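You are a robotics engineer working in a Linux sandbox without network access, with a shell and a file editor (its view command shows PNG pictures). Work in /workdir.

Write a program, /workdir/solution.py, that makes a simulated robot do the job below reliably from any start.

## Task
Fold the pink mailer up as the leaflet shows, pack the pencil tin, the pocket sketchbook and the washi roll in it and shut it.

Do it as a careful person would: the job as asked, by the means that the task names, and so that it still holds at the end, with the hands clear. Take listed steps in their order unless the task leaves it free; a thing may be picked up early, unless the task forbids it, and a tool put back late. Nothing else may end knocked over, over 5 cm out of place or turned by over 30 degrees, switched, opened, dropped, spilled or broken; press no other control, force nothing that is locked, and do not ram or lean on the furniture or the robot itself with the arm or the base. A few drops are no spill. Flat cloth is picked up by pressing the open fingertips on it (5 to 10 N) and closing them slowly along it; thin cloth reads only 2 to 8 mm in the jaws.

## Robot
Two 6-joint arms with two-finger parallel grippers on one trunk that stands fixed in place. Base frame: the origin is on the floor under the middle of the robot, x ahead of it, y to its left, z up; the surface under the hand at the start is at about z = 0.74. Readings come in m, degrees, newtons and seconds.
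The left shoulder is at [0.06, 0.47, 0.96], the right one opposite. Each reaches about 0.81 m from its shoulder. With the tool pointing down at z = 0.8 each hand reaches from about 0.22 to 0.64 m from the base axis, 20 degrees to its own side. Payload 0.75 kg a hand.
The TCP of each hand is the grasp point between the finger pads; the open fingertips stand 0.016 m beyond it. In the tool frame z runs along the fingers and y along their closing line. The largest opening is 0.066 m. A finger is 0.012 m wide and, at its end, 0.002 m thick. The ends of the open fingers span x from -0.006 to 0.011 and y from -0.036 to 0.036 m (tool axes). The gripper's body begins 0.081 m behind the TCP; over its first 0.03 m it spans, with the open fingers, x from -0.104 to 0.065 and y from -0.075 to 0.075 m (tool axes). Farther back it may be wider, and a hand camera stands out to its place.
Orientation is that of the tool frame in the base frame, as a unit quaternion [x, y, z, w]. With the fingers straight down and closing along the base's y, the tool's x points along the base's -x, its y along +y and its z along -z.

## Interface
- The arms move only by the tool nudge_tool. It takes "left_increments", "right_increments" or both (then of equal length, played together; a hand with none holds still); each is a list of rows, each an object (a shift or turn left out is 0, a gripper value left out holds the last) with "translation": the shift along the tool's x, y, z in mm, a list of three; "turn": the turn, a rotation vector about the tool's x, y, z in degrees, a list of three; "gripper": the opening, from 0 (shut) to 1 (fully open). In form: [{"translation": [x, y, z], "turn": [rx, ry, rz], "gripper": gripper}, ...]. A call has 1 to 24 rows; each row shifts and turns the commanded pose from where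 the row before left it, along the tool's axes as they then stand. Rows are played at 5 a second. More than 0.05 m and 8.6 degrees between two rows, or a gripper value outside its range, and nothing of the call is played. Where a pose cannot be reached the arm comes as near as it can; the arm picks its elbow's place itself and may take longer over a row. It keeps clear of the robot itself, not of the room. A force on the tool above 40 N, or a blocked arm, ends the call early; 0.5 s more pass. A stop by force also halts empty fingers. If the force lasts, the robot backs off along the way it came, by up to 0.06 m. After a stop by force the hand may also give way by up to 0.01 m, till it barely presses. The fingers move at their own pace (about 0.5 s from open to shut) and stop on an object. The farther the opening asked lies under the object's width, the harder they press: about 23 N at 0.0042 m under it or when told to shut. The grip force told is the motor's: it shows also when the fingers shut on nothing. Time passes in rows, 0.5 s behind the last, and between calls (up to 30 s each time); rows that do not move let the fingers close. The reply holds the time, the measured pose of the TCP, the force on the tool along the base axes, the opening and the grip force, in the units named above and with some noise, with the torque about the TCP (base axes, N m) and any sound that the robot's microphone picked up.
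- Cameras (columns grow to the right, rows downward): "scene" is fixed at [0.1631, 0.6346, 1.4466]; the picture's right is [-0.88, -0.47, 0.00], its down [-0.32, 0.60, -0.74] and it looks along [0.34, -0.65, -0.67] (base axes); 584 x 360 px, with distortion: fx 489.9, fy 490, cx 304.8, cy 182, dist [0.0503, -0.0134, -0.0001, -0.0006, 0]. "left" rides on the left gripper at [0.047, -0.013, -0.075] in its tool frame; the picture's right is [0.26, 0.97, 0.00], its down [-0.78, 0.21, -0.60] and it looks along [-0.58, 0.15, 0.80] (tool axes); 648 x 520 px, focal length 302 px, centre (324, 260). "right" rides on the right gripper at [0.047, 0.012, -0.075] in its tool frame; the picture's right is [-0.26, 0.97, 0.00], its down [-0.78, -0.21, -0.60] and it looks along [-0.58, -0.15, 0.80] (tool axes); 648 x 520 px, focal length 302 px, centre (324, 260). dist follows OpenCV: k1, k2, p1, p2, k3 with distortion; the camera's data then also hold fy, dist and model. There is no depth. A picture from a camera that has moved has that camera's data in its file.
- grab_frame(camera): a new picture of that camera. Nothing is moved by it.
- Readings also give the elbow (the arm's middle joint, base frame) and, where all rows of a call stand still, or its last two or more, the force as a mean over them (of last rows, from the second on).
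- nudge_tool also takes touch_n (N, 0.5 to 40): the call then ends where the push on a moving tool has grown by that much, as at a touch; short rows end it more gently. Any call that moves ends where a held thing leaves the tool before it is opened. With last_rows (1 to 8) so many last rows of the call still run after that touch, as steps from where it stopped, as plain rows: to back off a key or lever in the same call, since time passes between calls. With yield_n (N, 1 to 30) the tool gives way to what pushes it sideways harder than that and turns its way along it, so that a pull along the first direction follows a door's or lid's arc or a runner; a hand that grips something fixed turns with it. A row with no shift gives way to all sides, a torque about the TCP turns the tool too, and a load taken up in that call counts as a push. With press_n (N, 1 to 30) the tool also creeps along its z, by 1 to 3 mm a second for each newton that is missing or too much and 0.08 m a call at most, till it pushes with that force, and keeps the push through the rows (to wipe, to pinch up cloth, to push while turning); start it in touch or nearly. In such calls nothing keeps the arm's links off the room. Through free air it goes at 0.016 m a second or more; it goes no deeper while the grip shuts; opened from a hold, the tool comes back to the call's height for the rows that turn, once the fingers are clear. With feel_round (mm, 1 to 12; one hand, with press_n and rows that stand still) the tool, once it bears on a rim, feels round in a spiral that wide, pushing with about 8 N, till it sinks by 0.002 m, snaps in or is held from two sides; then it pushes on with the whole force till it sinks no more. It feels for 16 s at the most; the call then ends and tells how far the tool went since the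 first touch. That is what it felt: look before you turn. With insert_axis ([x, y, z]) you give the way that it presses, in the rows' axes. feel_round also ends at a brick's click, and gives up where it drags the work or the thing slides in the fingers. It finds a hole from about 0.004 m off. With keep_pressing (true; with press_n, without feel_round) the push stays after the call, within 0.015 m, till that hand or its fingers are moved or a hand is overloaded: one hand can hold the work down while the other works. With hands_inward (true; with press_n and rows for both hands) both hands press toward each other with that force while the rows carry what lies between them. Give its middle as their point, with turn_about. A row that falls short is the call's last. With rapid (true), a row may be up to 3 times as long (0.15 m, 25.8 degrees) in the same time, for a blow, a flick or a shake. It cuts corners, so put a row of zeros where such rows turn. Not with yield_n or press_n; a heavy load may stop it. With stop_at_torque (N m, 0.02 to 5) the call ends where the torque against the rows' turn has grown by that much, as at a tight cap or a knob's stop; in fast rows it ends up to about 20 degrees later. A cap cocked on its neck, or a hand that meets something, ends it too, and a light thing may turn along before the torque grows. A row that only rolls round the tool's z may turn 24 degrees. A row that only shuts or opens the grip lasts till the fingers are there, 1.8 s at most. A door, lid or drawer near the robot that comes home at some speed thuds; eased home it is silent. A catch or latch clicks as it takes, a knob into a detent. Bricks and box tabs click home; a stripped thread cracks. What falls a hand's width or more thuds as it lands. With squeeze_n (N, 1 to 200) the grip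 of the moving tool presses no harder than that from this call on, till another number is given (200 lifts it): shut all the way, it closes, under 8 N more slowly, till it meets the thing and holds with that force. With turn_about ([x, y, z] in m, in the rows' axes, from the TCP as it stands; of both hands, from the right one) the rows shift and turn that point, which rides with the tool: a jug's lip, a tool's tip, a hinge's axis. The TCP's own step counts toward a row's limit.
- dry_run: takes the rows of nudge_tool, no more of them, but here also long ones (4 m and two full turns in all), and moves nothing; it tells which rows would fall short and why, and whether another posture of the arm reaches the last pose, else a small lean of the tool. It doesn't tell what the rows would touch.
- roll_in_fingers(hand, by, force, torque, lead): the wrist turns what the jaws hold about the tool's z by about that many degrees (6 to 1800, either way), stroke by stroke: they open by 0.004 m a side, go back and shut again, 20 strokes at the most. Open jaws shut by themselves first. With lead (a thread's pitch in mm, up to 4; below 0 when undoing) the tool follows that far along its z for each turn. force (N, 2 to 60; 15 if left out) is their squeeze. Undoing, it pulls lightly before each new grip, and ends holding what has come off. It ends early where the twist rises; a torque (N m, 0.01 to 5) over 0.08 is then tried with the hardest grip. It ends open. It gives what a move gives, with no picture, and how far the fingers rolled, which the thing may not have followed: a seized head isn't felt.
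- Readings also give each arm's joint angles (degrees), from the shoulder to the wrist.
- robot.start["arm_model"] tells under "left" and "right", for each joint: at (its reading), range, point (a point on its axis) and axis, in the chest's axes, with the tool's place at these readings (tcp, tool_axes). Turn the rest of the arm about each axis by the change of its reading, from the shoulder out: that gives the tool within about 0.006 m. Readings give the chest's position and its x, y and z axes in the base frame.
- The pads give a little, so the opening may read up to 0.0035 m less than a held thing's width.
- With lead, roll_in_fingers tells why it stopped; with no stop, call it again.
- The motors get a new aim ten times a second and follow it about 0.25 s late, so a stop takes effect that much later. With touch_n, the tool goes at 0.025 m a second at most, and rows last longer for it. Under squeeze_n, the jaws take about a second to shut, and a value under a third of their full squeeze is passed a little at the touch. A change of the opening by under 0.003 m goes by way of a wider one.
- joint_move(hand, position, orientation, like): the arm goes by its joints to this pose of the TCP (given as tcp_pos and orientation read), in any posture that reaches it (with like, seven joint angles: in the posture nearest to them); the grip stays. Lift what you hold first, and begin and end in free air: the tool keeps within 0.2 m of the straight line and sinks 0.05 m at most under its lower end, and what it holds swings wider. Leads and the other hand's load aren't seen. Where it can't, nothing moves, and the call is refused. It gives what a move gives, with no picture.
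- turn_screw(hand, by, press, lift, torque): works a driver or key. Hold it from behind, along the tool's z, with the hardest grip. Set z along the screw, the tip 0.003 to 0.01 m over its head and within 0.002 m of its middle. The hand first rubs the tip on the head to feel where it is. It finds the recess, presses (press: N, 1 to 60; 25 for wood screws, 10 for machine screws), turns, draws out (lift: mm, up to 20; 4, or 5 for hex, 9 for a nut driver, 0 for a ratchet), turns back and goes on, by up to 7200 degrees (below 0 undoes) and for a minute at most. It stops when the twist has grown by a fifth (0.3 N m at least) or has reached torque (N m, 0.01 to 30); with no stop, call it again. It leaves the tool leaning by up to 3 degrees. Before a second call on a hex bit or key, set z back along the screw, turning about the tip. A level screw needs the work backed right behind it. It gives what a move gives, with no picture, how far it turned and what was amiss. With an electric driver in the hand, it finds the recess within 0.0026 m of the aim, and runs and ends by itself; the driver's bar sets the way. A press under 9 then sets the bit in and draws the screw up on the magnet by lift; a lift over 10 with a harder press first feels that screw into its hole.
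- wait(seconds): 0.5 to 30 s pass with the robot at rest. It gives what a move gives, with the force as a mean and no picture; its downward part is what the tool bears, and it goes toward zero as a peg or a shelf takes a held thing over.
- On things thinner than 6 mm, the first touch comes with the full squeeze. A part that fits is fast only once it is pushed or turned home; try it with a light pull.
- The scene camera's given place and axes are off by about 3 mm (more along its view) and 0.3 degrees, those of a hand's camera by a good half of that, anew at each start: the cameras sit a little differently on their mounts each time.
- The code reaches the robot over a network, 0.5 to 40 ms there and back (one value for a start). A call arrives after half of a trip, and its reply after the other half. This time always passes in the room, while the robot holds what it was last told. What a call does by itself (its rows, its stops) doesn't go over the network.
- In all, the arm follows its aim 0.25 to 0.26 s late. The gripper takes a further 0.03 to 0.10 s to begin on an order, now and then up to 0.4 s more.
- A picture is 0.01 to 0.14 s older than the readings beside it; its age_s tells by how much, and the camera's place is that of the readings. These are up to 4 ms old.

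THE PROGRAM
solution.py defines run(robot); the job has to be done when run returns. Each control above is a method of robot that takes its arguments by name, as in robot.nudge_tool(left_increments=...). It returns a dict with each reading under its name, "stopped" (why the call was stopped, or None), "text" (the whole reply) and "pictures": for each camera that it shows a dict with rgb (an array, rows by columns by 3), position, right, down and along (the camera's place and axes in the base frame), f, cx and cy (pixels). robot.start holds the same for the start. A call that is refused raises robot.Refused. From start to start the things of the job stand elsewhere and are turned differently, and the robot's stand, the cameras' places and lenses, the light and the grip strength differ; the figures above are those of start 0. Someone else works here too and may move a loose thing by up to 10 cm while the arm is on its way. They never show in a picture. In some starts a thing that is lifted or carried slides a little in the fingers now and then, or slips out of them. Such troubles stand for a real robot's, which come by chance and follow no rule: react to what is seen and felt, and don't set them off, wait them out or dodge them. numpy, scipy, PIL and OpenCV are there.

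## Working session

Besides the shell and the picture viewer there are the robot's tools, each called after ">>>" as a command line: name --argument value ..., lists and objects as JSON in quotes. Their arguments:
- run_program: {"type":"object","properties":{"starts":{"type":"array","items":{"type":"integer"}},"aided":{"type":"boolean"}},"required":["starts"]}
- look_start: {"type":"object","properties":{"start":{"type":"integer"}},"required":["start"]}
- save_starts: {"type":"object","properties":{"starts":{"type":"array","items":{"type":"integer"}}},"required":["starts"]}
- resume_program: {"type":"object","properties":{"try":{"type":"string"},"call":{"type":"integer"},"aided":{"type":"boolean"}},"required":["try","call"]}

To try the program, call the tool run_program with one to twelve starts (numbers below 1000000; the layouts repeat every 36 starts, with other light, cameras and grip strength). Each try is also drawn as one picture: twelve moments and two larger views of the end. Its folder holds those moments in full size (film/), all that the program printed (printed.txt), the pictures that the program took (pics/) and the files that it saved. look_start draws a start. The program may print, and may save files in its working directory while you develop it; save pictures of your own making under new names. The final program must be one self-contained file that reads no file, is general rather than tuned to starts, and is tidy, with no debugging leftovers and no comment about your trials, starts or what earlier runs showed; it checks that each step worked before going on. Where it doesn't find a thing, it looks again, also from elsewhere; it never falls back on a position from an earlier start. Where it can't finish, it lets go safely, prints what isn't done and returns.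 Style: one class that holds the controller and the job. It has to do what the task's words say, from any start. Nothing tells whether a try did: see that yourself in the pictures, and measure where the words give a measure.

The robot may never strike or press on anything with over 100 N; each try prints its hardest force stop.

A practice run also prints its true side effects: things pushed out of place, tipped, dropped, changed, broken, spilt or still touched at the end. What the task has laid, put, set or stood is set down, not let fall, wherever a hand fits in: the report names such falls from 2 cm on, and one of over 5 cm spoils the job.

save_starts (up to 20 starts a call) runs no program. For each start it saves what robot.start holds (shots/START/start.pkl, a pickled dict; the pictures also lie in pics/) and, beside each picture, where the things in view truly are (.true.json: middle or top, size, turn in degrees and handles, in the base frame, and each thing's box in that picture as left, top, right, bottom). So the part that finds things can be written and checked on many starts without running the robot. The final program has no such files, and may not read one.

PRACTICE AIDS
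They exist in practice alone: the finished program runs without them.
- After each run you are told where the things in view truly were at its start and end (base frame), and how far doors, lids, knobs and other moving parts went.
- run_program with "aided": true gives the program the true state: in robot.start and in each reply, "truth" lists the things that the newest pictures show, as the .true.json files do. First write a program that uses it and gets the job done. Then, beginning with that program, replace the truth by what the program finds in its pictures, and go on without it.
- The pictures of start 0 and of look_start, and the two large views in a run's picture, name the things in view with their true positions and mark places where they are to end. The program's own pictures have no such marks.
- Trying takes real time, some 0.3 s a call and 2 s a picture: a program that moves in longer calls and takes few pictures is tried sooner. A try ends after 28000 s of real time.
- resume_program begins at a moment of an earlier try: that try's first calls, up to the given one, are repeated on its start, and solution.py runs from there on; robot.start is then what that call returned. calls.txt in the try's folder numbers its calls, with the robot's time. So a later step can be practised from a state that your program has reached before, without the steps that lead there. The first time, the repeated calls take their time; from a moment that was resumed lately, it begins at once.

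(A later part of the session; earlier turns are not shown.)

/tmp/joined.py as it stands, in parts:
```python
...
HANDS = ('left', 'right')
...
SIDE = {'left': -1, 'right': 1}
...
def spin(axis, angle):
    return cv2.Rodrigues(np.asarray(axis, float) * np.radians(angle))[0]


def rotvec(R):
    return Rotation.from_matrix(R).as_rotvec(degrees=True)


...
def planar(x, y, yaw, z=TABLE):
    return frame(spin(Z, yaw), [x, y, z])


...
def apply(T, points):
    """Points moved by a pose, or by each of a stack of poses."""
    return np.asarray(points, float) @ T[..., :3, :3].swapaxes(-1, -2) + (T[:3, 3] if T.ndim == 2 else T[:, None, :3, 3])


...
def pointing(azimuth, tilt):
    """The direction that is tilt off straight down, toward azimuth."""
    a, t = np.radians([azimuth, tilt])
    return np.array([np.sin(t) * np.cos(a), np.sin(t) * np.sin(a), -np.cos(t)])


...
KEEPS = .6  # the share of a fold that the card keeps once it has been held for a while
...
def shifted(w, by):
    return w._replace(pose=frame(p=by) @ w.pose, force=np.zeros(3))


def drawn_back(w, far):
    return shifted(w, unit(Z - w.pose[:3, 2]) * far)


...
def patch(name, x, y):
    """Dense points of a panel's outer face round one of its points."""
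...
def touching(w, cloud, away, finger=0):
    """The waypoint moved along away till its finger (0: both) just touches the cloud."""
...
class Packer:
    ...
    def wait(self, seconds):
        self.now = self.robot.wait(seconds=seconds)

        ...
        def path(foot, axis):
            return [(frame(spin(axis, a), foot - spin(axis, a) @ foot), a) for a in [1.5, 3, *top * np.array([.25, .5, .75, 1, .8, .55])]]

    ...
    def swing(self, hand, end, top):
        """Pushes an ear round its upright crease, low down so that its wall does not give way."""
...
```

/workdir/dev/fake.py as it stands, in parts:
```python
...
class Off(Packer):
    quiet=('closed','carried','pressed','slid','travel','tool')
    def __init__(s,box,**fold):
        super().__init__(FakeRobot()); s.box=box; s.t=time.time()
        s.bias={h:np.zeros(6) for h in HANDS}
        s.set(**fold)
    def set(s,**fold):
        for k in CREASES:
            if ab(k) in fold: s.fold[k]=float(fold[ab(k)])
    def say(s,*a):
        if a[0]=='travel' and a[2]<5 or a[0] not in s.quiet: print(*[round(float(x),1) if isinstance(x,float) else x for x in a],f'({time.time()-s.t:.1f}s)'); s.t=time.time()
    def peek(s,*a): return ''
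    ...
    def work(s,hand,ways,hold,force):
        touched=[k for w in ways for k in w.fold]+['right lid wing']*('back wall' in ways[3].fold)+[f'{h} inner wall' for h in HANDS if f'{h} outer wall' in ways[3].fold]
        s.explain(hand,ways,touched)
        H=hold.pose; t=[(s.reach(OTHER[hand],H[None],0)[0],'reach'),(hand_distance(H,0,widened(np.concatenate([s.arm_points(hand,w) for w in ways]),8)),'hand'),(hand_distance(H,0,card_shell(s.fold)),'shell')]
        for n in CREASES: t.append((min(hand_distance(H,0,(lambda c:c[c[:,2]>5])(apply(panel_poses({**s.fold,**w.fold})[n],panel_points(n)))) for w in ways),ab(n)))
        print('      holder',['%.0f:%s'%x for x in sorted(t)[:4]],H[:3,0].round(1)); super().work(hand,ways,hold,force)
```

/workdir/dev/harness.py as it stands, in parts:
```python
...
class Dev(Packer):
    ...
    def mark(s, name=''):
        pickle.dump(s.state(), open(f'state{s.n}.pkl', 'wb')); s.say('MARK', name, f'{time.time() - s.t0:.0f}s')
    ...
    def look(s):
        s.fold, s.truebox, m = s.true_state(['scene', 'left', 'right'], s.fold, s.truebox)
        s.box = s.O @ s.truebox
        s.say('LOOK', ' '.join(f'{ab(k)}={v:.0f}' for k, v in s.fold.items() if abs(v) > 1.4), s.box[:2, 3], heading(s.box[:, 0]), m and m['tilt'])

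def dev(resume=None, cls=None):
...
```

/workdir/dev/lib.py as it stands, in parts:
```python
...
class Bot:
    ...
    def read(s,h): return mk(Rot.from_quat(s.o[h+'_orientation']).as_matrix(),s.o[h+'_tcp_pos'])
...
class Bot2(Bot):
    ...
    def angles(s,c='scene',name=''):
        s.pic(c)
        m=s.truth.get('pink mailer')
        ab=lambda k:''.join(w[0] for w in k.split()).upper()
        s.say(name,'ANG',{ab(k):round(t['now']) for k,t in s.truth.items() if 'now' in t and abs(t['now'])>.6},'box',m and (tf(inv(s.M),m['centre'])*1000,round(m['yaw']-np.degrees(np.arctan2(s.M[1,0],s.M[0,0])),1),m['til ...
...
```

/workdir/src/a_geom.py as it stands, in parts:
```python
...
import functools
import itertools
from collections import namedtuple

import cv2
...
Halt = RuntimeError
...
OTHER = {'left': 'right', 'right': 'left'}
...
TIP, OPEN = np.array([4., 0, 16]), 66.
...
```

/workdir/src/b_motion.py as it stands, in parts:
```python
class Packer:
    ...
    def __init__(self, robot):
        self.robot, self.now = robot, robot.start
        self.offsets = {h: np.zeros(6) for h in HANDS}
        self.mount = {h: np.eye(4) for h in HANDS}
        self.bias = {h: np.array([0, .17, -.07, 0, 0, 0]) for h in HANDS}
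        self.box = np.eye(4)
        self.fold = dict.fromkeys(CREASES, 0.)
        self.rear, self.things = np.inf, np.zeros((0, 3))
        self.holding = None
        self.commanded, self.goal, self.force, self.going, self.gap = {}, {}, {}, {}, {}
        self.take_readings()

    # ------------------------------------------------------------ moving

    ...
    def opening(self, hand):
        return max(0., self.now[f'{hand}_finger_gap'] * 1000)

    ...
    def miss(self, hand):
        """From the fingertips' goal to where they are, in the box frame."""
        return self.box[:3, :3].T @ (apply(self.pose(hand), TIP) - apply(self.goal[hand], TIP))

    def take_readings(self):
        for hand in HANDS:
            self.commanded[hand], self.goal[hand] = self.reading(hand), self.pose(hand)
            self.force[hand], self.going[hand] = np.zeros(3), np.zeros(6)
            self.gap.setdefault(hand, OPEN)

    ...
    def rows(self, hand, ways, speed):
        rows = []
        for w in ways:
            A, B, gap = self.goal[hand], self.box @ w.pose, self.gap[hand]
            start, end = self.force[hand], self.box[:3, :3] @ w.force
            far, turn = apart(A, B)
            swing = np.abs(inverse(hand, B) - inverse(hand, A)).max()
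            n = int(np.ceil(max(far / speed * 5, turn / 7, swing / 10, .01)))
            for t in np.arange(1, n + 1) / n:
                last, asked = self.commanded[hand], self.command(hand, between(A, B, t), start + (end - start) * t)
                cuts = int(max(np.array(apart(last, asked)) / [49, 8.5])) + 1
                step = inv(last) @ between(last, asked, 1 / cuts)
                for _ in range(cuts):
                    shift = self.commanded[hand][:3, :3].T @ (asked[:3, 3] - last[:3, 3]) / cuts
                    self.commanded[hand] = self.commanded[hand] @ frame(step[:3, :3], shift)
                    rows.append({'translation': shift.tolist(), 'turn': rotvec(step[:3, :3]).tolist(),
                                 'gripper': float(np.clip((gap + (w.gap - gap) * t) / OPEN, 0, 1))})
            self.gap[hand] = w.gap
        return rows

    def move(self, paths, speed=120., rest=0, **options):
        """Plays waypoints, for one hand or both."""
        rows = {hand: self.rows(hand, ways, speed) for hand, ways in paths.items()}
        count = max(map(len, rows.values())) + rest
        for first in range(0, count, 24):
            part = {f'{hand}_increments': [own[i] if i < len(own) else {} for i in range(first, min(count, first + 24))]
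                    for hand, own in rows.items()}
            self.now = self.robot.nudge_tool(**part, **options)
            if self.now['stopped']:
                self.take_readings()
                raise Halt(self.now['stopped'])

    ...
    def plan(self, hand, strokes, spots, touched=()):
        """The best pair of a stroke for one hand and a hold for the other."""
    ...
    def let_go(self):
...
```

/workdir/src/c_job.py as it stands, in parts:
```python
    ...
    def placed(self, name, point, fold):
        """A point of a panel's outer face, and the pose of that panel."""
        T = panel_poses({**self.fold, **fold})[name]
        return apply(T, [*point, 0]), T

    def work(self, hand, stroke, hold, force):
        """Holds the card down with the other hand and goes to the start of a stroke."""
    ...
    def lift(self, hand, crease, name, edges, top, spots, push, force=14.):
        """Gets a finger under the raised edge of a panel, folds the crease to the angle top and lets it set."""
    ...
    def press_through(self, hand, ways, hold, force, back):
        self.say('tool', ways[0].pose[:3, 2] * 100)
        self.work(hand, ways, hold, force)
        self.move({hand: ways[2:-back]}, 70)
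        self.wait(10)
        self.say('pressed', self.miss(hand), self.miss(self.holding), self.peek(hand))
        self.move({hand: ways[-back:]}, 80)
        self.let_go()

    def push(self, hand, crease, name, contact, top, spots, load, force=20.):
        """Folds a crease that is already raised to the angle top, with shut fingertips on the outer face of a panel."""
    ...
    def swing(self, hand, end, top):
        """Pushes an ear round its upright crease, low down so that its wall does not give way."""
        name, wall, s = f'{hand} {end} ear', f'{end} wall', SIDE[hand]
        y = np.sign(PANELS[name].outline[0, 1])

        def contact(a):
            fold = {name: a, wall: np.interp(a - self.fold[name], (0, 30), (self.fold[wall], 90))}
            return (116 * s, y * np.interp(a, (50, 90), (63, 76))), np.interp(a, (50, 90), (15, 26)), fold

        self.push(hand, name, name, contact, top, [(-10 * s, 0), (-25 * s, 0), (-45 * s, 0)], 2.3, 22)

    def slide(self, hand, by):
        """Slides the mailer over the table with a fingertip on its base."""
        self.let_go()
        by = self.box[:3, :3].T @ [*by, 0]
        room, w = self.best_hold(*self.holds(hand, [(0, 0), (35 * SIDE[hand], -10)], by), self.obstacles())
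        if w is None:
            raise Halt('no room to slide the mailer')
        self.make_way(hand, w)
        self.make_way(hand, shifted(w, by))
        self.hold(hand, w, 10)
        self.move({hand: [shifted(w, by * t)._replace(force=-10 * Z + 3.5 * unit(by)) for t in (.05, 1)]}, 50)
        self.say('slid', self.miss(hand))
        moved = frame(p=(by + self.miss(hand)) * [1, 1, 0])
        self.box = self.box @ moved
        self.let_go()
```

```bash
cd /workdir; python - <<'E'
s=open('src/b_motion.py').read()
s=s.replace("""                    rows.append({'translation': shift.tolist(), 'turn': rotvec(step[:3, :3]).tolist(),
                                 'gripper': float(np.clip((gap + (w.gap - gap) * t) / OPEN, 0, 1))})
            self.gap[hand] = w.gap
""","""                    wanted = gap + (w.gap - gap) * t
                    if abs(wanted - self.gap[hand]) > 3.1 or t == 1 and w.gap in (0, OPEN):
                        self.gap[hand] = wanted
                    rows.append({'translation': shift.tolist(), 'turn': rotvec(step[:3, :3]).tolist(),
                                 'gripper': float(np.clip(self.gap[hand] / OPEN, 0, 1))})
""")
open('src/b_motion.py','w').write(s)
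s=open('src/c_job.py').read()
s=s.replace("""            fold = {name: a, wall: np.interp(a - self.fold[name], (0, 30), (self.fold[wall], 90))}
            return (116 * s, y * np.interp(a, (50, 90), (63, 76))), np.interp(a, (50, 90), (15, 26)), fold
""","""            late = np.interp(a, (45, 85), (0, 1))
            return (s * (115 - 5 * late), y * (63 + 13 * late)), 16 + 12 * late, {name: a}
""")
s=s.replace("name, wall, s = f'{hand} {end} ear', f'{end} wall', SIDE[hand]","name, s = f'{hand} {end} ear', SIDE[hand]")
s=s.replace("    def slide(",'''    def roll_over(self, hand):
        """Rolls a raised side wall over its ears: one finger takes the inner wall round, the other backs the outer wall."""
        s, (outer, top, inner) = SIDE[hand], names = SIDE[hand], [f'{hand} {part}' for part in ('outer wall', 'wall top', 'inner wall')]
        ears = {f'{hand} {end} ear': 90. for end in ('front', 'back')}
        first = np.array([self.fold[name] for name in names])
        folds = [*np.linspace(first, (90, first[1] + 8, first[2] + 8), 4), *np.linspace((90, first[1] + 8, first[2] + 8), (90, 90, 90), 10)[1:]]

        def stroke(tilt, y, finger):
            def at(angles):
                fold = {**dict(zip(names, angles)), **(ears if angles[0] > 80 else {})}
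                lean = np.interp(angles.sum(), (60, 100, 180, 240, 270), (46, 36, 20, 8, 0))
                R = spin(X, tilt) @ aim(pointing(90 + 90 * s, lean), -s * finger * X)
                point, T = self.placed(inner, (200 * s, y), fold)
                gap = np.clip((85.5 - s * point[0]) / np.cos(np.radians(lean)), 10, OPEN)
                w = way(point, R, gap, finger, T[:3, 2] * 3 * (angles.sum() < 200), fold)
                return touching(w, apply(T, patch(inner, 200 * s, y)), -T[:3, 2], finger)

            ways = list(map(at, folds))
            near, loose = shifted(ways[0], s * 10 * X), ways[-1]._replace(gap=30)
            return [drawn_back(near, 40), near, *ways, loose, shifted(loose, spin(X, tilt) @ Z * 75)]

        strokes = itertools.starmap(stroke, itertools.product((8, 16, 0, 24, -8), (-4, -16), (1, -1)))
        ways, hold = self.plan(hand, strokes, [(-25 * s, 0), (-45 * s, 0)], [*names, *ears])
        self.work(hand, ways, hold, 14)
        for w in ways[2:-2]:
            self.move({hand: [w]}, 50)
            self.say([round(a) for a in list(w.fold.values())[:3]], round(w.gap), self.opening(hand), self.miss(hand), self.peek(hand))
        self.move({hand: [ways[-3]._replace(gap=0)]}, rest=4)
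        self.say('pinched', self.opening(hand), self.miss(hand), self.peek(hand))
        self.move({hand: ways[-2:-1]}, rest=2)
        self.move({hand: ways[-1:]})
        self.let_go()

    def slide(''')
open('src/c_job.py','w').write(s)
s=open('dev/fake.py').read()
s=s.replace("        touched=[k for w","        touched=[k for w").replace("quiet=('closed',","quiet=('pinched','closed',").replace("        if a[0]=='travel' and","        if isinstance(a[0],list): return\n        if a[0]=='travel' and")
open('dev/fake.py','w').write(s)
E
cd dev; cat > t21.py <<'E'
from fake import *
for box in ((393,-54),(370,-130)):
  s=Off(planar(*box,-89),RIW=14,LIW=11,RLW=18,FW=76,BW=73,L=6,LFE=76,RFE=74,LBE=66,RBE=66)
  for side in HANDS[::-1]:
    sx=SIDE[side]; A=side[0].upper()
    try:
        s.lift(side,f'{side} outer wall',f'{side} inner wall',[(214*sx,-20)],100,[(-10*sx,0),(-25*sx,0),(-45*sx,0)],1.5,16); s.set(**{A+'OW':50,A+'WT':6,A+'IW':18})
        s.roll_over(side)
    except Halt as e: print(e)
    s.set(**{A+k:90 for k in ('OW','WT','IW','FE','BE')})
E
time python t21.py | grep -v -e travel -e holder| cut -c1-250
```

```text
plan right 5.0 hold [-25.   0.   4.] [ 40.7   0.  -91.4] (1.3s)
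    24:reach4 18:reach4 18:reach4 21:reach4 24:reach4 27:reach4 31:reach4 34:reach4 29:BTF 24:BTF 18:BTF 9:BTF 19:BTF 25:BTF 33:BTF 32:reach4 35:BBW [-37.  -0. -93.] [-31.  -0. -95.] [ 0. -1.  0.]
plan right 5.0 hold [-45.   0.   4.] [ 26.6   7.1 -96.1] (0.8s)
    23:reach4 20:reach4 19:reach4 13:reach4 8:reach4 6:reach4 5:reach4 5:reach4 6:reach4 7:reach4 9:reach4 11:reach4 12:BRLW 9:BRLW 8:BRLW 8:BRLW 32:reach4 [-68.  20. -71.] [  0.  28. -96.] [ 0.  -1.  -0.3]
plan left 4.4 hold [25.   0.   3.5] [-13.4   3.6 -99. ] (1.8s)
    22:reach4 16:reach4 17:reach4 20:reach4 23:reach4 27:reach4 30:reach4 34:reach4 35:BBW 35:BTF 27:BTF 16:BTF 29:BTF 35:BBW 35:BBW 32:reach4 35:BBW [ 37.   0. -93.] [ 37.   0. -93.] [ 0. -1.  0.]
plan left -3.9 hold [25.  0.  4.] [-26.6   7.1 -96.1] (1.2s)
    10:reach4 9:reach4 8:reach4 4:reach4 5:reach4 8:reach4 11:reach4 13:reach4 16:reach4 18:BTF 17:BTF 16:BL 14:BLLW 13:BLLW 14:BLLW 14:BLLW 30:reach1 [ 68.  20. -71.] [  0.  28. -96.] [ 0.  -1.  -0.3]
plan right 5.0 hold [-25.   0.   4.] [ 40.7   0.  -91.4] (0.7s)
    24:reach4 18:reach4 17:reach4 21:reach4 24:reach4 26:reach4 29:reach4 31:reach4 29:BTF 24:BTF 18:BTF 9:BTF 19:BTF 25:BTF 33:reach4 30:reach4 35:BBW [-37.  -0. -93.] [-31.  -0. -95.] [ 0. -1.  0.]
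plan right 1.7 hold [-25.    0.    4.9] [ 40.7   0.  -91.4] (0.6s)
    32:reach4 28:reach4 27:reach4 19:reach4 13:reach4 8:reach4 5:reach4 3:reach4 2:reach4 2:reach4 2:reach4 3:reach4 5:reach4 4:BRLW 3:BRLW 3:BRLW 24:reach4 [-68.  20. -71.] [  0.  28. -96.] [ 0.  -1.  -0.3]
plan left 4.4 hold [25.   0.   3.5] [-13.4   3.6 -99. ] (1.4s)
    23:reach4 17:reach4 18:reach4 21:reach4 25:reach4 29:reach4 33:reach4 32:reach1 30:reach1 27:reach1 21:reach2 11:reach2 22:reach2 28:reach1 31:reach1 34:reach1 35:BBW [ 37.   0. -93.] [ 37.   0. -93.] [ 0. -1.  0.]
plan left -3.9 hold [25.  0.  4.] [-26.6   7.1 -96.1] (1.1s)
    3:reach4 2:reach4 1:reach4 2:reach4 8:reach4 14:reach4 17:reach4 21:reach4 20:BTF 18:BTF 17:BTF 16:reach1 14:reach1 11:reach1 9:reach1 9:reach1 15:reach2 [ 68.  20. -71.] [  0.  28. -96.] [ 0.  -1.  -0.3]
real	0m10.208s
user	0m10.136s
sys	0m0.234s
```

```bash
cd /workdir; cat > solution.py <<'E'
import sys; sys.path.insert(0,'/workdir/dev')
from harness import *
def job(s):
    s.swing('right','back',120); s.look(); s.mark()
    for side in HANDS[::-1]:
        sx=SIDE[side]
        s.lift(side,f'{side} outer wall',f'{side} inner wall',[(214*sx,-20)],100,[(-10*sx,0),(-25*sx,0),(-45*sx,0)],1.5,16); s.look(); s.mark()
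        s.roll_over(side); s.look(); s.mark()
        assert s.fold[f'{side} outer wall']>80
run=dev(('048_start29',272))(job)
E
```

```text
(no output)
```

>>> resume_program --try "048_start29" --call 272 --aided true

```text
start 29: the program ran to its end; ended at 585 s after 36 calls; force stops 0; side effects: none; picture: runs/049_start29/film.png
truly, at the start (base frame, m): pink mailer middle [0.366, -0.065, 0.741], turned -102.0 degrees; pencil tin middle [0.52, 0.273, 0.754], turned -90.0 degrees; pink mailer inside top [0.37, -0.066, 0.743], turned -102.0 degrees; pocket sketchbook middle [0.367, 0.285, 0.754], turned -11.0 degrees; washi roll middle [0.445, 0.279, 0.754], turned -95.0 degrees; pink mailer front wall middle [0.286, -0.048, 0.741], turned to 0.0 degrees (shut 90.0, open 0.0); pink mailer back wall middle [0.448, -0.083, 0.741], turned to -0.0 degrees (shut 90.0, open 0.0); pink mailer right outer wall middle [0.342, -0.178, 0.741], turned to -0.0 degrees (shut 90.0, open 0.0); pink mailer right front ear middle [0.265, -0.148, 0.741], turned to -0.0 degrees (shut 90.0, open 0.0); order board middle [0.445, 0.279, 0.745], turned -95.0 degrees; pink mailer left front ear middle [0.308, 0.052, 0.741], turned to -0.0 degrees (shut 90.0, open 0.0); pink mailer left outer wall middle [0.39, 0.047, 0.741], turned to -0.0 degrees (shut 90.0, open 0.0); pink mailer right back ear middle [0.425, -0.182, 0.741], turned to 0.0 degrees (shut 90.0, open 0.0); pink mailer right wall top middle [0.335, -0.212, 0.741], turned to -0.0 degrees (shut 90.0, open 0.0); pink mailer left back ear middle [0.468, 0.018, 0.741], turned to 0.0 degrees (shut 90.0, open 0.0); pink mailer left wall top middle [0.398, 0.081, 0.741], turned to -0.0 degrees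 (shut 90.0, open 0.0)
truly, at the end (base frame, m): pink mailer middle [0.394, -0.058, 0.741], turned -89.0 degrees; pencil tin middle [0.52, 0.273, 0.754], turned -90.0 degrees; pink mailer inside top [0.398, -0.058, 0.743], turned -89.0 degrees; pocket sketchbook middle [0.367, 0.285, 0.754], turned -11.0 degrees; washi roll middle [0.445, 0.279, 0.754], turned -95.0 degrees; pink mailer left front ear middle [0.354, 0.026, 0.776], turned to 76.1 degrees (shut 90.0, open 0.0); pink mailer left back ear middle [0.434, 0.032, 0.777], turned to 65.6 degrees (shut 90.0, open 0.0); pink mailer front wall middle [0.334, -0.059, 0.772], turned to 74.9 degrees (shut 90.0, open 0.0); pink mailer right inner wall middle [0.396, -0.198, 0.824], turned to 15.5 degrees (shut 90.0, open 0.0); pink mailer back wall middle [0.456, -0.057, 0.771], turned to 70.3 degrees (shut 90.0, open 0.0); pink mailer lid middle [0.479, -0.057, 0.849], turned to 5.8 degrees (shut 90.0, open 0.0); pink mailer left lid wing middle [0.477, 0.038, 0.849], turned to 0.0 degrees (shut 90.0, open 0.0); pink mailer left outer wall middle [0.392, 0.057, 0.742], turned to 0.1 degrees (shut 90.0, open 0.0); pink mailer right lid wing middle [0.473, -0.151, 0.851], turned to 18.0 degrees (shut 90.0, open 0.0); pink mailer right wall top middle [0.396, -0.184, 0.793], turned to 1.4 degrees (shut 90.0, open 0.0); pink mailer right front ear middle [0.357, -0.145, 0.776], turned to 74.2 degrees (shut 90.0, open 0.0)
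truly, parts that move: pink mailer front wall turns from 90 (shut) to 0 (open) degrees: 0 at the start, 0 to 79.5 on the way, 74.9 at the end; pink mailer back wall turns from 90 (shut) to 0 (open) degrees: -0 at the start, -0 to 77.1 on the way, 70.3 at the end; pink mailer right outer wall turns from 90 (shut) to 0 (open) degrees: -0 at the start, -0 to 90.3 on the way, 50.4 at the end; pink mailer right front ear turns from 90 (shut) to 0 (open) degrees: -0 at the start, -8.3 to 125.4 on the way, 74.2 at the end; pink mailer left front ear turns from 90 (shut) to 0 (open) degrees: -0 at the start, -7.3 to 129.1 on the way, 76.1 at the end; pink mailer left outer wall turns from 90 (shut) to 0 (open) degrees: -0 at the start, -0 to 0.1 on the way, 0.1 at the end; pink mailer right back ear turns from 90 (shut) to 0 (open) degrees: 0 at the start, -1 to 125.2 on the way, 73.7 at the end; pink mailer right wall top turns from 90 (shut) to 0 (open) degrees: -0 at the start, -0.2 to 9.1 on the way, 1.4 at the end
```

```bash
cd /workdir; ./o | grep -v -e travel -e force
```

```text
272 hold 6 [-10. 0. 5.3] [ 35.2 20.3 -91.4]
272 tool [-65.7 29.3 -69.5]
286 pressed [-2.8 1.9 1.7] [ 0.6 0. -0.7] BW=71 RBE=125 | 1 0 -0.2 t0
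292 LOOK FW=76 BW=70 L=6 LFE=76 LBE=66 LIW=11 RFE=74 RBE=74 RLW=18 RIW=14 [394.6 -51.8] -88.7 0
292 MARK 38s
292 plan right 5.0 hold [-10. 0. 5.2] [ 39.3 10.5 -91.4]
292 tool [-37.5 -0. -92.7]
302 pressed [-1.1 -0.3 0.1] [ 0.1 1.8 -0.6] RFE=90 RBE=90 ROW=90 RWT=9 RIW=28 | 1 0 0.0 t0
308 LOOK FW=75 BW=70 L=6 LFE=76 LBE=66 LIW=11 RFE=74 RBE=74 RLW=18 RIW=16 [394.8 -52.6] -88.6 0
308 MARK 75s
308 Traceback (most recent call last):
 File "/workdir/dev/harness.py", line 77, in run
 try: f(d)
 File "solution.py", line 8, in job
 s.roll_over(side); s.look(); s.mark()
 File "/tmp/joined.py", line 755, in roll_over
 ways, hold = self.plan(hand, strokes, [(-25 * s, 0), (-45 * s, 0)], [*names, *ears])
 File "/tmp/joined.py", line 542, in plan
 raise Halt('no room for the hands')
RuntimeError: no room for the hands

308 MARK end 76s
```

```bash
cd /workdir/dev; cat > t21.py <<'E'
from fake import *
s=Off(planar(394.8,-52.6,-88.6),RIW=16,LIW=11,RLW=18,FW=75,BW=70,L=6,LFE=76,RFE=74,LBE=66,RBE=74,ROW=50,RWT=1.4)
try: s.roll_over('right')
except Halt as e: print(e)
E
python t21.py | cut -c1-250
```

```text
plan right 5.0 hold [-45.    0.    4.3] [ 27.6   0.  -96.1] (0.7s)
    26:reach4 23:reach4 22:reach4 15:reach4 10:reach4 7:reach4 6:reach4 6:reach4 6:reach4 7:reach4 9:reach4 11:reach4 14:reach4 14:BRLW 13:BRLW 13:BRLW 32:reach4 [-70.  20. -69.] [  0.  28. -96.] [ 0.  -1.  -0.3]
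      holder ['5:hand', '7:shell', '10:L', '10:LLW'] [-0.5  0.9 -0.1]
```

```bash
cd /workdir; python - <<'E'
s=open('src/c_job.py').read()
s=s.replace("""        self.move({hand: ways[-back:]}, 80)
        self.let_go()
""","""        self.move({hand: ways[-back:]}, 80)
        self.fold.update({name: max(self.fold[name], a * KEEPS - 7) for name, a in ways[-back - 1].fold.items()})
        self.let_go()
""")
open('src/c_job.py','w').write(s)
E
cat > solution.py <<'E'
import sys; sys.path.insert(0,'/workdir/dev')
from harness import *
def job(s):
    s.fold['right outer wall']=50.
    for side in HANDS[::-1]:
        sx=SIDE[side]
        if side=='left': s.lift(side,f'{side} outer wall',f'{side} inner wall',[(214*sx,-20)],100,[(-10*sx,0),(-25*sx,0),(-45*sx,0)],1.5,16); s.look(); s.mark()
        s.roll_over(side); s.look(); s.mark()
        assert s.fold[f'{side} inner wall']>70
run=dev(('049_start29',308))(job)
E
```

```text
(no output)
```

>>> resume_program --try "049_start29" --call 308 --aided true

```text
start 29: the program ran to its end; ended at 620 s after 32 calls; force stops 0; side effects: parcel is still touched; parcel right side is still touched; parcel right inner is still touched; picture: runs/050_start29/film.png
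truly, at the start (base frame, m): pink mailer middle [0.366, -0.065, 0.741], turned -102.0 degrees; pencil tin middle [0.52, 0.273, 0.754], turned -90.0 degrees; pink mailer inside top [0.37, -0.066, 0.743], turned -102.0 degrees; pocket sketchbook middle [0.367, 0.285, 0.754], turned -11.0 degrees; washi roll middle [0.445, 0.279, 0.754], turned -95.0 degrees; pink mailer front wall middle [0.286, -0.048, 0.741], turned to 0.0 degrees (shut 90.0, open 0.0); pink mailer back wall middle [0.448, -0.083, 0.741], turned to -0.0 degrees (shut 90.0, open 0.0); pink mailer right outer wall middle [0.342, -0.178, 0.741], turned to -0.0 degrees (shut 90.0, open 0.0); pink mailer right front ear middle [0.265, -0.148, 0.741], turned to -0.0 degrees (shut 90.0, open 0.0); order board middle [0.445, 0.279, 0.745], turned -95.0 degrees; pink mailer left front ear middle [0.308, 0.052, 0.741], turned to -0.0 degrees (shut 90.0, open 0.0); pink mailer left outer wall middle [0.39, 0.047, 0.741], turned to -0.0 degrees (shut 90.0, open 0.0); pink mailer right back ear middle [0.425, -0.182, 0.741], turned to 0.0 degrees (shut 90.0, open 0.0); pink mailer right wall top middle [0.335, -0.212, 0.741], turned to -0.0 degrees (shut 90.0, open 0.0); pink mailer left back ear middle [0.468, 0.018, 0.741], turned to 0.0 degrees (shut 90.0, open 0.0); pink mailer left wall top middle [0.398, 0.081, 0.741], turned to -0.0 degrees (shut 90.0, open 0.0)
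truly, at the end (base frame, m): pink mailer middle [0.394, -0.058, 0.741], turned -89.0 degrees; pencil tin middle [0.52, 0.273, 0.754], turned -90.0 degrees; pink mailer inside top [0.398, -0.058, 0.743], turned -89.0 degrees; pocket sketchbook middle [0.367, 0.285, 0.754], turned -11.0 degrees; washi roll middle [0.445, 0.279, 0.754], turned -95.0 degrees; pink mailer right inner wall middle [0.396, -0.126, 0.781], turned to 122.3 degrees (shut 90.0, open 0.0); pink mailer right outer wall middle [0.396, -0.141, 0.773], turned to 90.3 degrees (shut 90.0, open 0.0); pink mailer right front ear middle [0.358, -0.139, 0.777], turned to 89.8 degrees (shut 90.0, open 0.0); pink mailer right wall top middle [0.396, -0.139, 0.807], turned to 35.9 degrees (shut 90.0, open 0.0); pink mailer left front ear middle [0.354, 0.026, 0.776], turned to 76.1 degrees (shut 90.0, open 0.0); pink mailer right back ear middle [0.437, -0.137, 0.777], turned to 89.8 degrees (shut 90.0, open 0.0); pink mailer left back ear middle [0.435, 0.032, 0.777], turned to 65.6 degrees (shut 90.0, open 0.0); pink mailer left outer wall middle [0.392, 0.057, 0.742], turned to 0.1 degrees (shut 90.0, open 0.0); pink mailer front wall middle [0.335, -0.06, 0.771], turned to 74.2 degrees (shut 90.0, open 0.0); pink mailer back wall middle [0.457, -0.057, 0.771], turned to 70.1 degrees (shut 90.0, open 0.0); pink mailer left wall top middle [0.391, 0.092, 0.742], turned to 0.6 degrees (shut 90.0, open 0.0)
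truly, parts that move: pink mailer front wall turns from 90 (shut) to 0 (open) degrees: 0 at the start, 0 to 76.2 on the way, 74.2 at the end; pink mailer back wall turns from 90 (shut) to 0 (open) degrees: -0 at the start, -0 to 73.2 on the way, 70.1 at the end; pink mailer right outer wall turns from 90 (shut) to 0 (open) degrees: -0 at the start, -0 to 90.5 on the way, 90.3 at the end; pink mailer right front ear turns from 90 (shut) to 0 (open) degrees: -0 at the start, -0 to 90.3 on the way, 89.8 at the end; pink mailer left front ear turns from 90 (shut) to 0 (open) degrees: -0 at the start, -0 to 76.2 on the way, 76.1 at the end; pink mailer left outer wall turns from 90 (shut) to 0 (open) degrees: -0 at the start, -0 to 0.1 on the way, 0.1 at the end; pink mailer right back ear turns from 90 (shut) to 0 (open) degrees: 0 at the start, 0 to 125.2 on the way, 89.8 at the end; pink mailer right wall top turns from 90 (shut) to 0 (open) degrees: -0 at the start, -0.2 to 35.9 on the way, 35.9 at the end
```

```bash
cd /workdir; ./o | grep -v -e travel -e force
```

```text
308 plan right 5.0 hold [-45. 0. 4.3] [ 27.6 0. -96.1]
319 [50, 1, 16] 10 10.1 [-6. -3. 3.] RFE=76 ROW=54 | 0 0 0.2 t0
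321 [63, 4, 18] 10 10.1 [-5.9 -3.2 5.3] RFE=82 ROW=68 | 0 0 0.2 t0
323 [77, 7, 21] 10 10.1 [-4.1 -4. 1.2] RFE=86 ROW=81 RWT=4 RIW=19 | 0 1 0.2 t0
325 [90, 9, 24] 32 32.6 [-2.7 -4.6 0.2] RFE=90 RBE=90 ROW=90 RWT=9 RIW=28 | 0 1 0.2 t0
327 [90, 18, 31] 44 44.7 [-2.1 -3.8 -0. ] RFE=90 RBE=90 ROW=90 RWT=14 RIW=38 | 0 1 0.2 t0
329 [90, 27, 38] 52 52.6 [-1.2 -2.9 0.1] RFE=90 RBE=90 ROW=90 RWT=16 RIW=52 | 0 1 -0.2 t0
331 [90, 36, 46] 56 56.8 [ 1.3 -2.4 -1.4] RFE=89 RBE=89 ROW=90 RWT=16 RIW=70 | 0 1 -0.2 t0
333 [90, 45, 53] 57 56.8 [ 3. -1.9 -3. ] RFE=90 RBE=90 ROW=90 RWT=16 RIW=89 | 0 1 -0.2 t0
335 [90, 54, 60] 53 52.8 [0.5 1.1 2.2] RFE=90 RBE=90 ROW=90 RWT=14 RIW=100 | 1 1 -0.2 t0
337 [90, 63, 68] 46 44.4 [1.1 2.3 2.1] RFE=90 RBE=90 ROW=90 RWT=12 RIW=118 | 1 1 -0.2 t0
339 [90, 72, 75] 36 37.7 [-0.6 2. 3.3] RFE=90 RBE=90 ROW=90 RWT=13 RIW=130 | 0 1 -0.1 t0
340 NOTE stopped in row 1 (right hand): the held thing left the tool; the commanded pose is now the measured one
340 STOP stopped in row 1 (right hand): the held thing left the tool; the commanded pose is now the measured one
340 Traceback (most recent call last):
 File "/workdir/dev/harness.py", line 77, in run
 try: f(d)
 File "solution.py", line 8, in job
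 s.roll_over(side); s.look(); s.mark()
 File "/tmp/joined.py", line 759, in roll_over
 self.move({hand: [w]}, 50)
 File "/tmp/joined.py", line 418, in move
 raise Halt(self.now['stopped'])
RuntimeError: stopped in row 1 (right hand): the held thing left the tool; the commanded pose is now the measured one

340 MARK end 40s
```

```bash
cd /workdir; python - <<'E'
s=open('src/b_motion.py').read()
s=s.replace("""    def take_readings(self):
        for hand in HANDS:""","""    def take_readings(self, hands=HANDS):
        for hand in hands:""")
s=s.replace("""        rows = []
        for w in ways:
            A, B""","""        \"\"\"The rows that lead through waypoints, each with the number of the waypoint that it leads to.\"\"\"
        rows = []
        for number, w in enumerate(ways):
            A, B""")
s=s.replace("""                    rows.append({'translation': shift.tolist(), 'turn': rotvec(step[:3, :3]).tolist(),
                                 'gripper': float(np.clip(self.gap[hand] / OPEN, 0, 1))})""","""                    rows.append(({'translation': shift.tolist(), 'turn': rotvec(step[:3, :3]).tolist(),
                                  'gripper': float(np.clip(self.gap[hand] / OPEN, 0, 1))}, number))""")
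s=s.replace("[own[i] if i < len(own) else {} for i","[own[i][0] if i < len(own) else {} for i")
s=s.replace("""                self.take_readings()
                raise Halt(self.now['stopped'])
""","""                self.take_readings(paths)
                row = re.search(r'row (\\d+).*left the tool', self.now['stopped'])
                if self.carrying or not row:
                    raise Halt(self.now['stopped'])
                left = {hand: paths[hand][own[min(first + int(row[1]), len(own)) - 1][1]:] for hand, own in rows.items()}
                return self.move(left, speed, rest, **options)
""")
s=s.replace("self.holding = None\n        self.commanded","self.holding = self.carrying = None\n        self.commanded")
open('src/b_motion.py','w').write(s)
s=open('src/a_geom.py').read()
s=s.replace("import itertools\n","import itertools\nimport re\n")
open('src/a_geom.py','w').write(s)
s=open('src/c_job.py').read()
s=s.replace("self.opening(hand), self.miss(hand), self.peek(hand))\n        self.move({hand: [ways[-3]","self.opening(hand), self.miss(hand), np.array(self.now[OTHER[hand] + '_force']), self.peek(hand) if w.fold[top] > 70 else '')\n        self.move({hand: [ways[-3]")
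open('src/c_job.py','w').write(s)
E
```

```text
(no output)
```

>>> resume_program --try "049_start29" --call 308 --aided true

```text
start 29: the program ran to its end; ended at 664 s after 49 calls; force stops 0; side effects: none; picture: runs/051_start29/film.png
truly, at the start (base frame, m): pink mailer middle [0.366, -0.065, 0.741], turned -102.0 degrees; pencil tin middle [0.52, 0.273, 0.754], turned -90.0 degrees; pink mailer inside top [0.37, -0.066, 0.743], turned -102.0 degrees; pocket sketchbook middle [0.367, 0.285, 0.754], turned -11.0 degrees; washi roll middle [0.445, 0.279, 0.754], turned -95.0 degrees; pink mailer front wall middle [0.286, -0.048, 0.741], turned to 0.0 degrees (shut 90.0, open 0.0); pink mailer back wall middle [0.448, -0.083, 0.741], turned to -0.0 degrees (shut 90.0, open 0.0); pink mailer right outer wall middle [0.342, -0.178, 0.741], turned to -0.0 degrees (shut 90.0, open 0.0); pink mailer right front ear middle [0.265, -0.148, 0.741], turned to -0.0 degrees (shut 90.0, open 0.0); order board middle [0.445, 0.279, 0.745], turned -95.0 degrees; pink mailer left front ear middle [0.308, 0.052, 0.741], turned to -0.0 degrees (shut 90.0, open 0.0); pink mailer left outer wall middle [0.39, 0.047, 0.741], turned to -0.0 degrees (shut 90.0, open 0.0); pink mailer right back ear middle [0.425, -0.182, 0.741], turned to 0.0 degrees (shut 90.0, open 0.0); pink mailer right wall top middle [0.335, -0.212, 0.741], turned to -0.0 degrees (shut 90.0, open 0.0); pink mailer left back ear middle [0.468, 0.018, 0.741], turned to 0.0 degrees (shut 90.0, open 0.0); pink mailer left wall top middle [0.398, 0.081, 0.741], turned to -0.0 degrees (shut 90.0, open 0.0)
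truly, at the end (base frame, m): pink mailer middle [0.395, -0.058, 0.741], turned -89.0 degrees; pencil tin middle [0.52, 0.273, 0.754], turned -90.0 degrees; pink mailer inside top [0.399, -0.058, 0.743], turned -89.0 degrees; washi roll middle [0.445, 0.279, 0.754], turned -95.0 degrees; pink mailer right inner wall middle [0.397, -0.157, 0.814], turned to 70.8 degrees (shut 90.0, open 0.0); pink mailer front wall middle [0.335, -0.06, 0.772], turned to 74.6 degrees (shut 90.0, open 0.0); pink mailer left inner wall middle [0.392, 0.082, 0.823], turned to 15.1 degrees (shut 90.0, open 0.0); pink mailer right front ear middle [0.359, -0.145, 0.776], turned to 74.6 degrees (shut 90.0, open 0.0); pink mailer back wall middle [0.459, -0.057, 0.771], turned to 67.3 degrees (shut 90.0, open 0.0); pink mailer right back ear middle [0.44, -0.144, 0.778], turned to 73.7 degrees (shut 90.0, open 0.0); pink mailer lid middle [0.485, -0.056, 0.847], turned to 5.8 degrees (shut 90.0, open 0.0); pink mailer right outer wall middle [0.397, -0.161, 0.766], turned to 51.5 degrees (shut 90.0, open 0.0); pink mailer right wall top middle [0.398, -0.182, 0.794], turned to 25.4 degrees (shut 90.0, open 0.0); pink mailer right lid wing middle [0.481, -0.151, 0.849], turned to 18.0 degrees (shut 90.0, open 0.0); pink mailer left wall top middle [0.392, 0.068, 0.792], turned to 1.4 degrees (shut 90.0, open 0.0); pink mailer left front ear middle [0.355, 0.026, 0.776], turned to 76.2 degrees (shut 90.0, open 0.0)
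truly, parts that move: pink mailer front wall turns from 90 (shut) to 0 (open) degrees: 0 at the start, 0 to 74.9 on the way, 74.6 at the end; pink mailer back wall turns from 90 (shut) to 0 (open) degrees: -0 at the start, -0 to 70.3 on the way, 67.3 at the end; pink mailer right outer wall turns from 90 (shut) to 0 (open) degrees: -0 at the start, -0 to 90.4 on the way, 51.5 at the end; pink mailer right front ear turns from 90 (shut) to 0 (open) degrees: -0 at the start, -0 to 90.1 on the way, 74.6 at the end; pink mailer left front ear turns from 90 (shut) to 0 (open) degrees: -0 at the start, -0 to 89.9 on the way, 76.2 at the end; pink mailer left outer wall turns from 90 (shut) to 0 (open) degrees: -0 at the start, -0 to 90.4 on the way, 49.7 at the end; pink mailer right back ear turns from 90 (shut) to 0 (open) degrees: 0 at the start, 0 to 90.1 on the way, 73.7 at the end; pink mailer right wall top turns from 90 (shut) to 0 (open) degrees: -0 at the start, -0 to 54.2 on the way, 25.4 at the end
```

```bash
cd /workdir; ./o | grep -v -e travel -e force | tail -n +9
```

```text
323 [90, 45, 53] 57 56.4 [ 3.2 -2.1 -2.7] [-3.2 5.1 19.8] 
324 [90, 54, 60] 53 52.9 [0.7 0.9 1.7] [-4.1 5.9 20.9] 
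325 [90, 63, 68] 46 44.3 [1.2 2.3 1.1] [-3.4 5. 20.8] 
327 [90, 72, 75] 36 38.9 [-0.6 2.1 3.3] [-2.4 3.9 20.5] RFE=90 RBE=90 ROW=90 RWT=13 RIW=128 | 0 1 -0.1 t0
329 [90, 81, 83] 24 20.9 [1. 3.6 6.3] [-2.5 3. 19.7] RFE=90 RBE=90 ROW=90 RWT=35 RIW=126 | 0 1 -0.1 t0
331 [90, 90, 90] 10 14.6 [-1.8 4.2 7.4] [-3.6 4.6 20.8] RFE=90 RBE=90 ROW=90 RWT=47 RIW=123 | 0 1 -0.1 t0
333 pinched 9.0 [0.9 4.3 6.1] RFE=90 RBE=90 ROW=90 RWT=54 RIW=124 | 0 1 -0.1 t0
340 LOOK FW=75 BW=70 L=6 LFE=76 LBE=66 LIW=11 RFE=75 RBE=74 RLW=18 ROW=52 RWT=26 RIW=71 [396. -53.4] -88.5 0
340 MARK 35s
340 plan left 5.0 hold [10. 0. 3.7] [ -8.9 10.7 -99. ]
340 tool [ 37.5 0. -92.7]
351 pressed [ 4.1 1. -1.4] [ 1.8 -1.8 -0.1] BW=67 LFE=90 LBE=90 LOW=90 LWT=10 LIW=28 | -0 0 0.2 t0
357 LOOK FW=75 BW=67 L=6 LFE=76 LBE=69 LOW=50 LIW=15 RFE=75 RBE=74 RLW=18 ROW=52 RWT=25 RIW=71 [396.4 -53. ] -88.3 0
357 MARK 65s
357 Traceback (most recent call last):
 File "/workdir/dev/harness.py", line 77, in run
 try: f(d)
 File "solution.py", line 8, in job
 s.roll_over(side); s.look(); s.mark()
 File "/tmp/joined.py", line 762, in roll_over
 ways, hold = self.plan(hand, strokes, [(-25 * s, 0), (-45 * s, 0)], [*names, *ears])
 File "/tmp/joined.py", line 548, in plan
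 raise Halt('no room for the hands')
RuntimeError: no room for the hands

357 MARK end 68s
```

```bash
cd /workdir; python - <<'E'
s=open('src/c_job.py').read()
i,j=s.index("        for w in ways[2:-2]:\n            self.move({hand: [w]}, 50)"),s.index("        self.move({hand: ways[-2:-1]}, rest=2)")
s=s[:i]+"""        self.move({hand: ways[2:-2]}, 50)
        self.home(hand, ways[-3]._replace(gap=0))
"""+s[j:]
open('src/c_job.py','w').write(s)
E
cat > solution.py <<'E'
import sys; sys.path.insert(0,'/workdir/dev')
from harness import *
class D(Dev):
    def home(s,hand,w):
        def tell(t): s.say(t,s.opening(hand),s.now[hand+'_grasp_force'],s.miss(hand),np.array(s.now[hand+'_force']),s.peek(hand))
        s.move({hand:[w]},rest=4); tell('pinch'); s.mark()
        s.wait(8); tell('wait')
        for sq,f,d in ((8,14,6),(13,22,8),(200,26,10)):
            s.move({hand:[shifted(w,Z*8)._replace(gap=16)]},30,rest=2,squeeze_n=sq)
            s.move({hand:[shifted(w,Z*8)]},30,rest=6); tell('regrip')
            s.move({hand:[w._replace(force=-Z*f)]},15,rest=3); tell(f'drag {sq} {f}')
def job(s):
    s.fold['right outer wall']=50.
    s.roll_over('right'); s.look(); s.mark()
run=dev(('049_start29',308),D)(job)
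E
```

```text
(no output)
```

>>> resume_program --try "049_start29" --call 308 --aided true

```text
start 29: the program ran to its end; ended at 642 s after 35 calls; force stops 0; side effects: none; picture: runs/052_start29/film.png
truly, at the start (base frame, m): pink mailer middle [0.366, -0.065, 0.741], turned -102.0 degrees; pencil tin middle [0.52, 0.273, 0.754], turned -90.0 degrees; pink mailer inside top [0.37, -0.066, 0.743], turned -102.0 degrees; pocket sketchbook middle [0.367, 0.285, 0.754], turned -11.0 degrees; washi roll middle [0.445, 0.279, 0.754], turned -95.0 degrees; pink mailer front wall middle [0.286, -0.048, 0.741], turned to 0.0 degrees (shut 90.0, open 0.0); pink mailer back wall middle [0.448, -0.083, 0.741], turned to -0.0 degrees (shut 90.0, open 0.0); pink mailer right outer wall middle [0.342, -0.178, 0.741], turned to -0.0 degrees (shut 90.0, open 0.0); pink mailer right front ear middle [0.265, -0.148, 0.741], turned to -0.0 degrees (shut 90.0, open 0.0); order board middle [0.445, 0.279, 0.745], turned -95.0 degrees; pink mailer left front ear middle [0.308, 0.052, 0.741], turned to -0.0 degrees (shut 90.0, open 0.0); pink mailer left outer wall middle [0.39, 0.047, 0.741], turned to -0.0 degrees (shut 90.0, open 0.0); pink mailer right back ear middle [0.425, -0.182, 0.741], turned to 0.0 degrees (shut 90.0, open 0.0); pink mailer right wall top middle [0.335, -0.212, 0.741], turned to -0.0 degrees (shut 90.0, open 0.0); pink mailer left back ear middle [0.468, 0.018, 0.741], turned to 0.0 degrees (shut 90.0, open 0.0); pink mailer left wall top middle [0.398, 0.081, 0.741], turned to -0.0 degrees (shut 90.0, open 0.0)
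truly, at the end (base frame, m): pink mailer middle [0.395, -0.06, 0.741], turned -88.0 degrees; pencil tin middle [0.52, 0.273, 0.754], turned -90.0 degrees; pink mailer inside top [0.399, -0.06, 0.743], turned -88.0 degrees; pocket sketchbook middle [0.367, 0.285, 0.754], turned -11.0 degrees; washi roll middle [0.445, 0.279, 0.754], turned -95.0 degrees; pink mailer right inner wall middle [0.398, -0.156, 0.811], turned to 71.8 degrees (shut 90.0, open 0.0); pink mailer left front ear middle [0.357, 0.024, 0.776], turned to 76.1 degrees (shut 90.0, open 0.0); pink mailer right front ear middle [0.361, -0.146, 0.776], turned to 76.8 degrees (shut 90.0, open 0.0); pink mailer left back ear middle [0.437, 0.03, 0.777], turned to 65.6 degrees (shut 90.0, open 0.0); pink mailer right wall top middle [0.399, -0.183, 0.794], turned to 31.7 degrees (shut 90.0, open 0.0); pink mailer right outer wall middle [0.398, -0.163, 0.766], turned to 51.4 degrees (shut 90.0, open 0.0); pink mailer left lid wing middle [0.482, 0.037, 0.848], turned to 0.0 degrees (shut 90.0, open 0.0); pink mailer front wall middle [0.337, -0.062, 0.772], turned to 77.7 degrees (shut 90.0, open 0.0); pink mailer left outer wall middle [0.392, 0.055, 0.742], turned to 0.3 degrees (shut 90.0, open 0.0); pink mailer back wall middle [0.459, -0.058, 0.771], turned to 67.7 degrees (shut 90.0, open 0.0); pink mailer right back ear middle [0.44, -0.145, 0.778], turned to 73.7 degrees (shut 90.0, open 0.0)
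truly, parts that move: pink mailer front wall turns from 90 (shut) to 0 (open) degrees: 0 at the start, 0 to 77.7 on the way, 77.7 at the end; pink mailer back wall turns from 90 (shut) to 0 (open) degrees: -0 at the start, -0 to 70.3 on the way, 67.7 at the end; pink mailer right outer wall turns from 90 (shut) to 0 (open) degrees: -0 at the start, -0 to 90.4 on the way, 51.4 at the end; pink mailer right front ear turns from 90 (shut) to 0 (open) degrees: -0 at the start, -0 to 90 on the way, 76.8 at the end; pink mailer left front ear turns from 90 (shut) to 0 (open) degrees: -0 at the start, -0 to 76.1 on the way, 76.1 at the end; pink mailer left outer wall turns from 90 (shut) to 0 (open) degrees: -0 at the start, -0 to 0.4 on the way, 0.3 at the end; pink mailer right back ear turns from 90 (shut) to 0 (open) degrees: 0 at the start, 0 to 89.9 on the way, 73.7 at the end; pink mailer right wall top turns from 90 (shut) to 0 (open) degrees: -0 at the start, -0 to 57.6 on the way, 31.7 at the end
```

```bash
cd /workdir; ./o | grep -v -e travel -e force
```

```text
308 plan right 5.0 hold [-45. 0. 4.3] [ 27.6 0. -96.1]
319 pinch 12.9 25.4 [-1.1 7.1 9.5] [-1.9 -4.1 12.6] RFE=90 RBE=90 ROW=90 RWT=49 RIW=123 | 1 1 -0.2 t0
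319 MARK 21s
321 wait 7.9 33.3 [1.4 7.3 8.2] [-2.8 -4.8 12.7] BW=69 RFE=90 RBE=90 ROW=90 RWT=56 RIW=123 | 1 1 -0.2 t0
324 regrip 17.3 5.7 [-2.7 1.1 1.1] [ 2.3 3.9 -7.3] BW=69 RFE=90 RBE=90 ROW=90 RWT=46 RIW=122 | 1 1 -0.1 t0
326 drag 8 14 15.7 5.7 [-1.3 -0.6 -4. ] [4.9 5. 6.2] FW=76 BW=69 RFE=90 RBE=90 ROW=90 RWT=50 RIW=122 | 1 1 -0.1 t0
329 regrip 13.0 11.3 [-0.3 0.8 3.8] [ 0.2 1.2 -0.2] FW=77 BW=68 RFE=90 RBE=90 ROW=90 RWT=50 RIW=122 | 1 1 -0.2 t0
331 drag 13 22 10.1 9.9 [ 2.2 -1.4 -8.7] [ 6.8 6.3 10.4] FW=77 BW=68 RFE=90 RBE=90 ROW=90 RWT=55 RIW=123 | 2 1 -0.2 t0
334 regrip 8.1 30.8 [ 3.2 -1.4 -1.8] [ 0.8 0.3 -1.1] FW=77 BW=68 RFE=90 RBE=90 ROW=90 RWT=57 RIW=123 | 2 2 0.6 t0
336 drag 200 26 8.1 30.5 [ 3.6 -0.2 3.8] [-5.4 -7.2 35.8] FW=78 BW=68 RFE=90 RBE=90 ROW=90 RWT=58 RIW=122 | 2 2 0.6 t0
343 LOOK FW=78 BW=68 L=6 LFE=76 LBE=66 LIW=11 RFE=77 RBE=74 RLW=18 ROW=51 RWT=32 RIW=72 [396.6 -54.8] -88.1 0
343 MARK 60s
343 MARK end 60s
```

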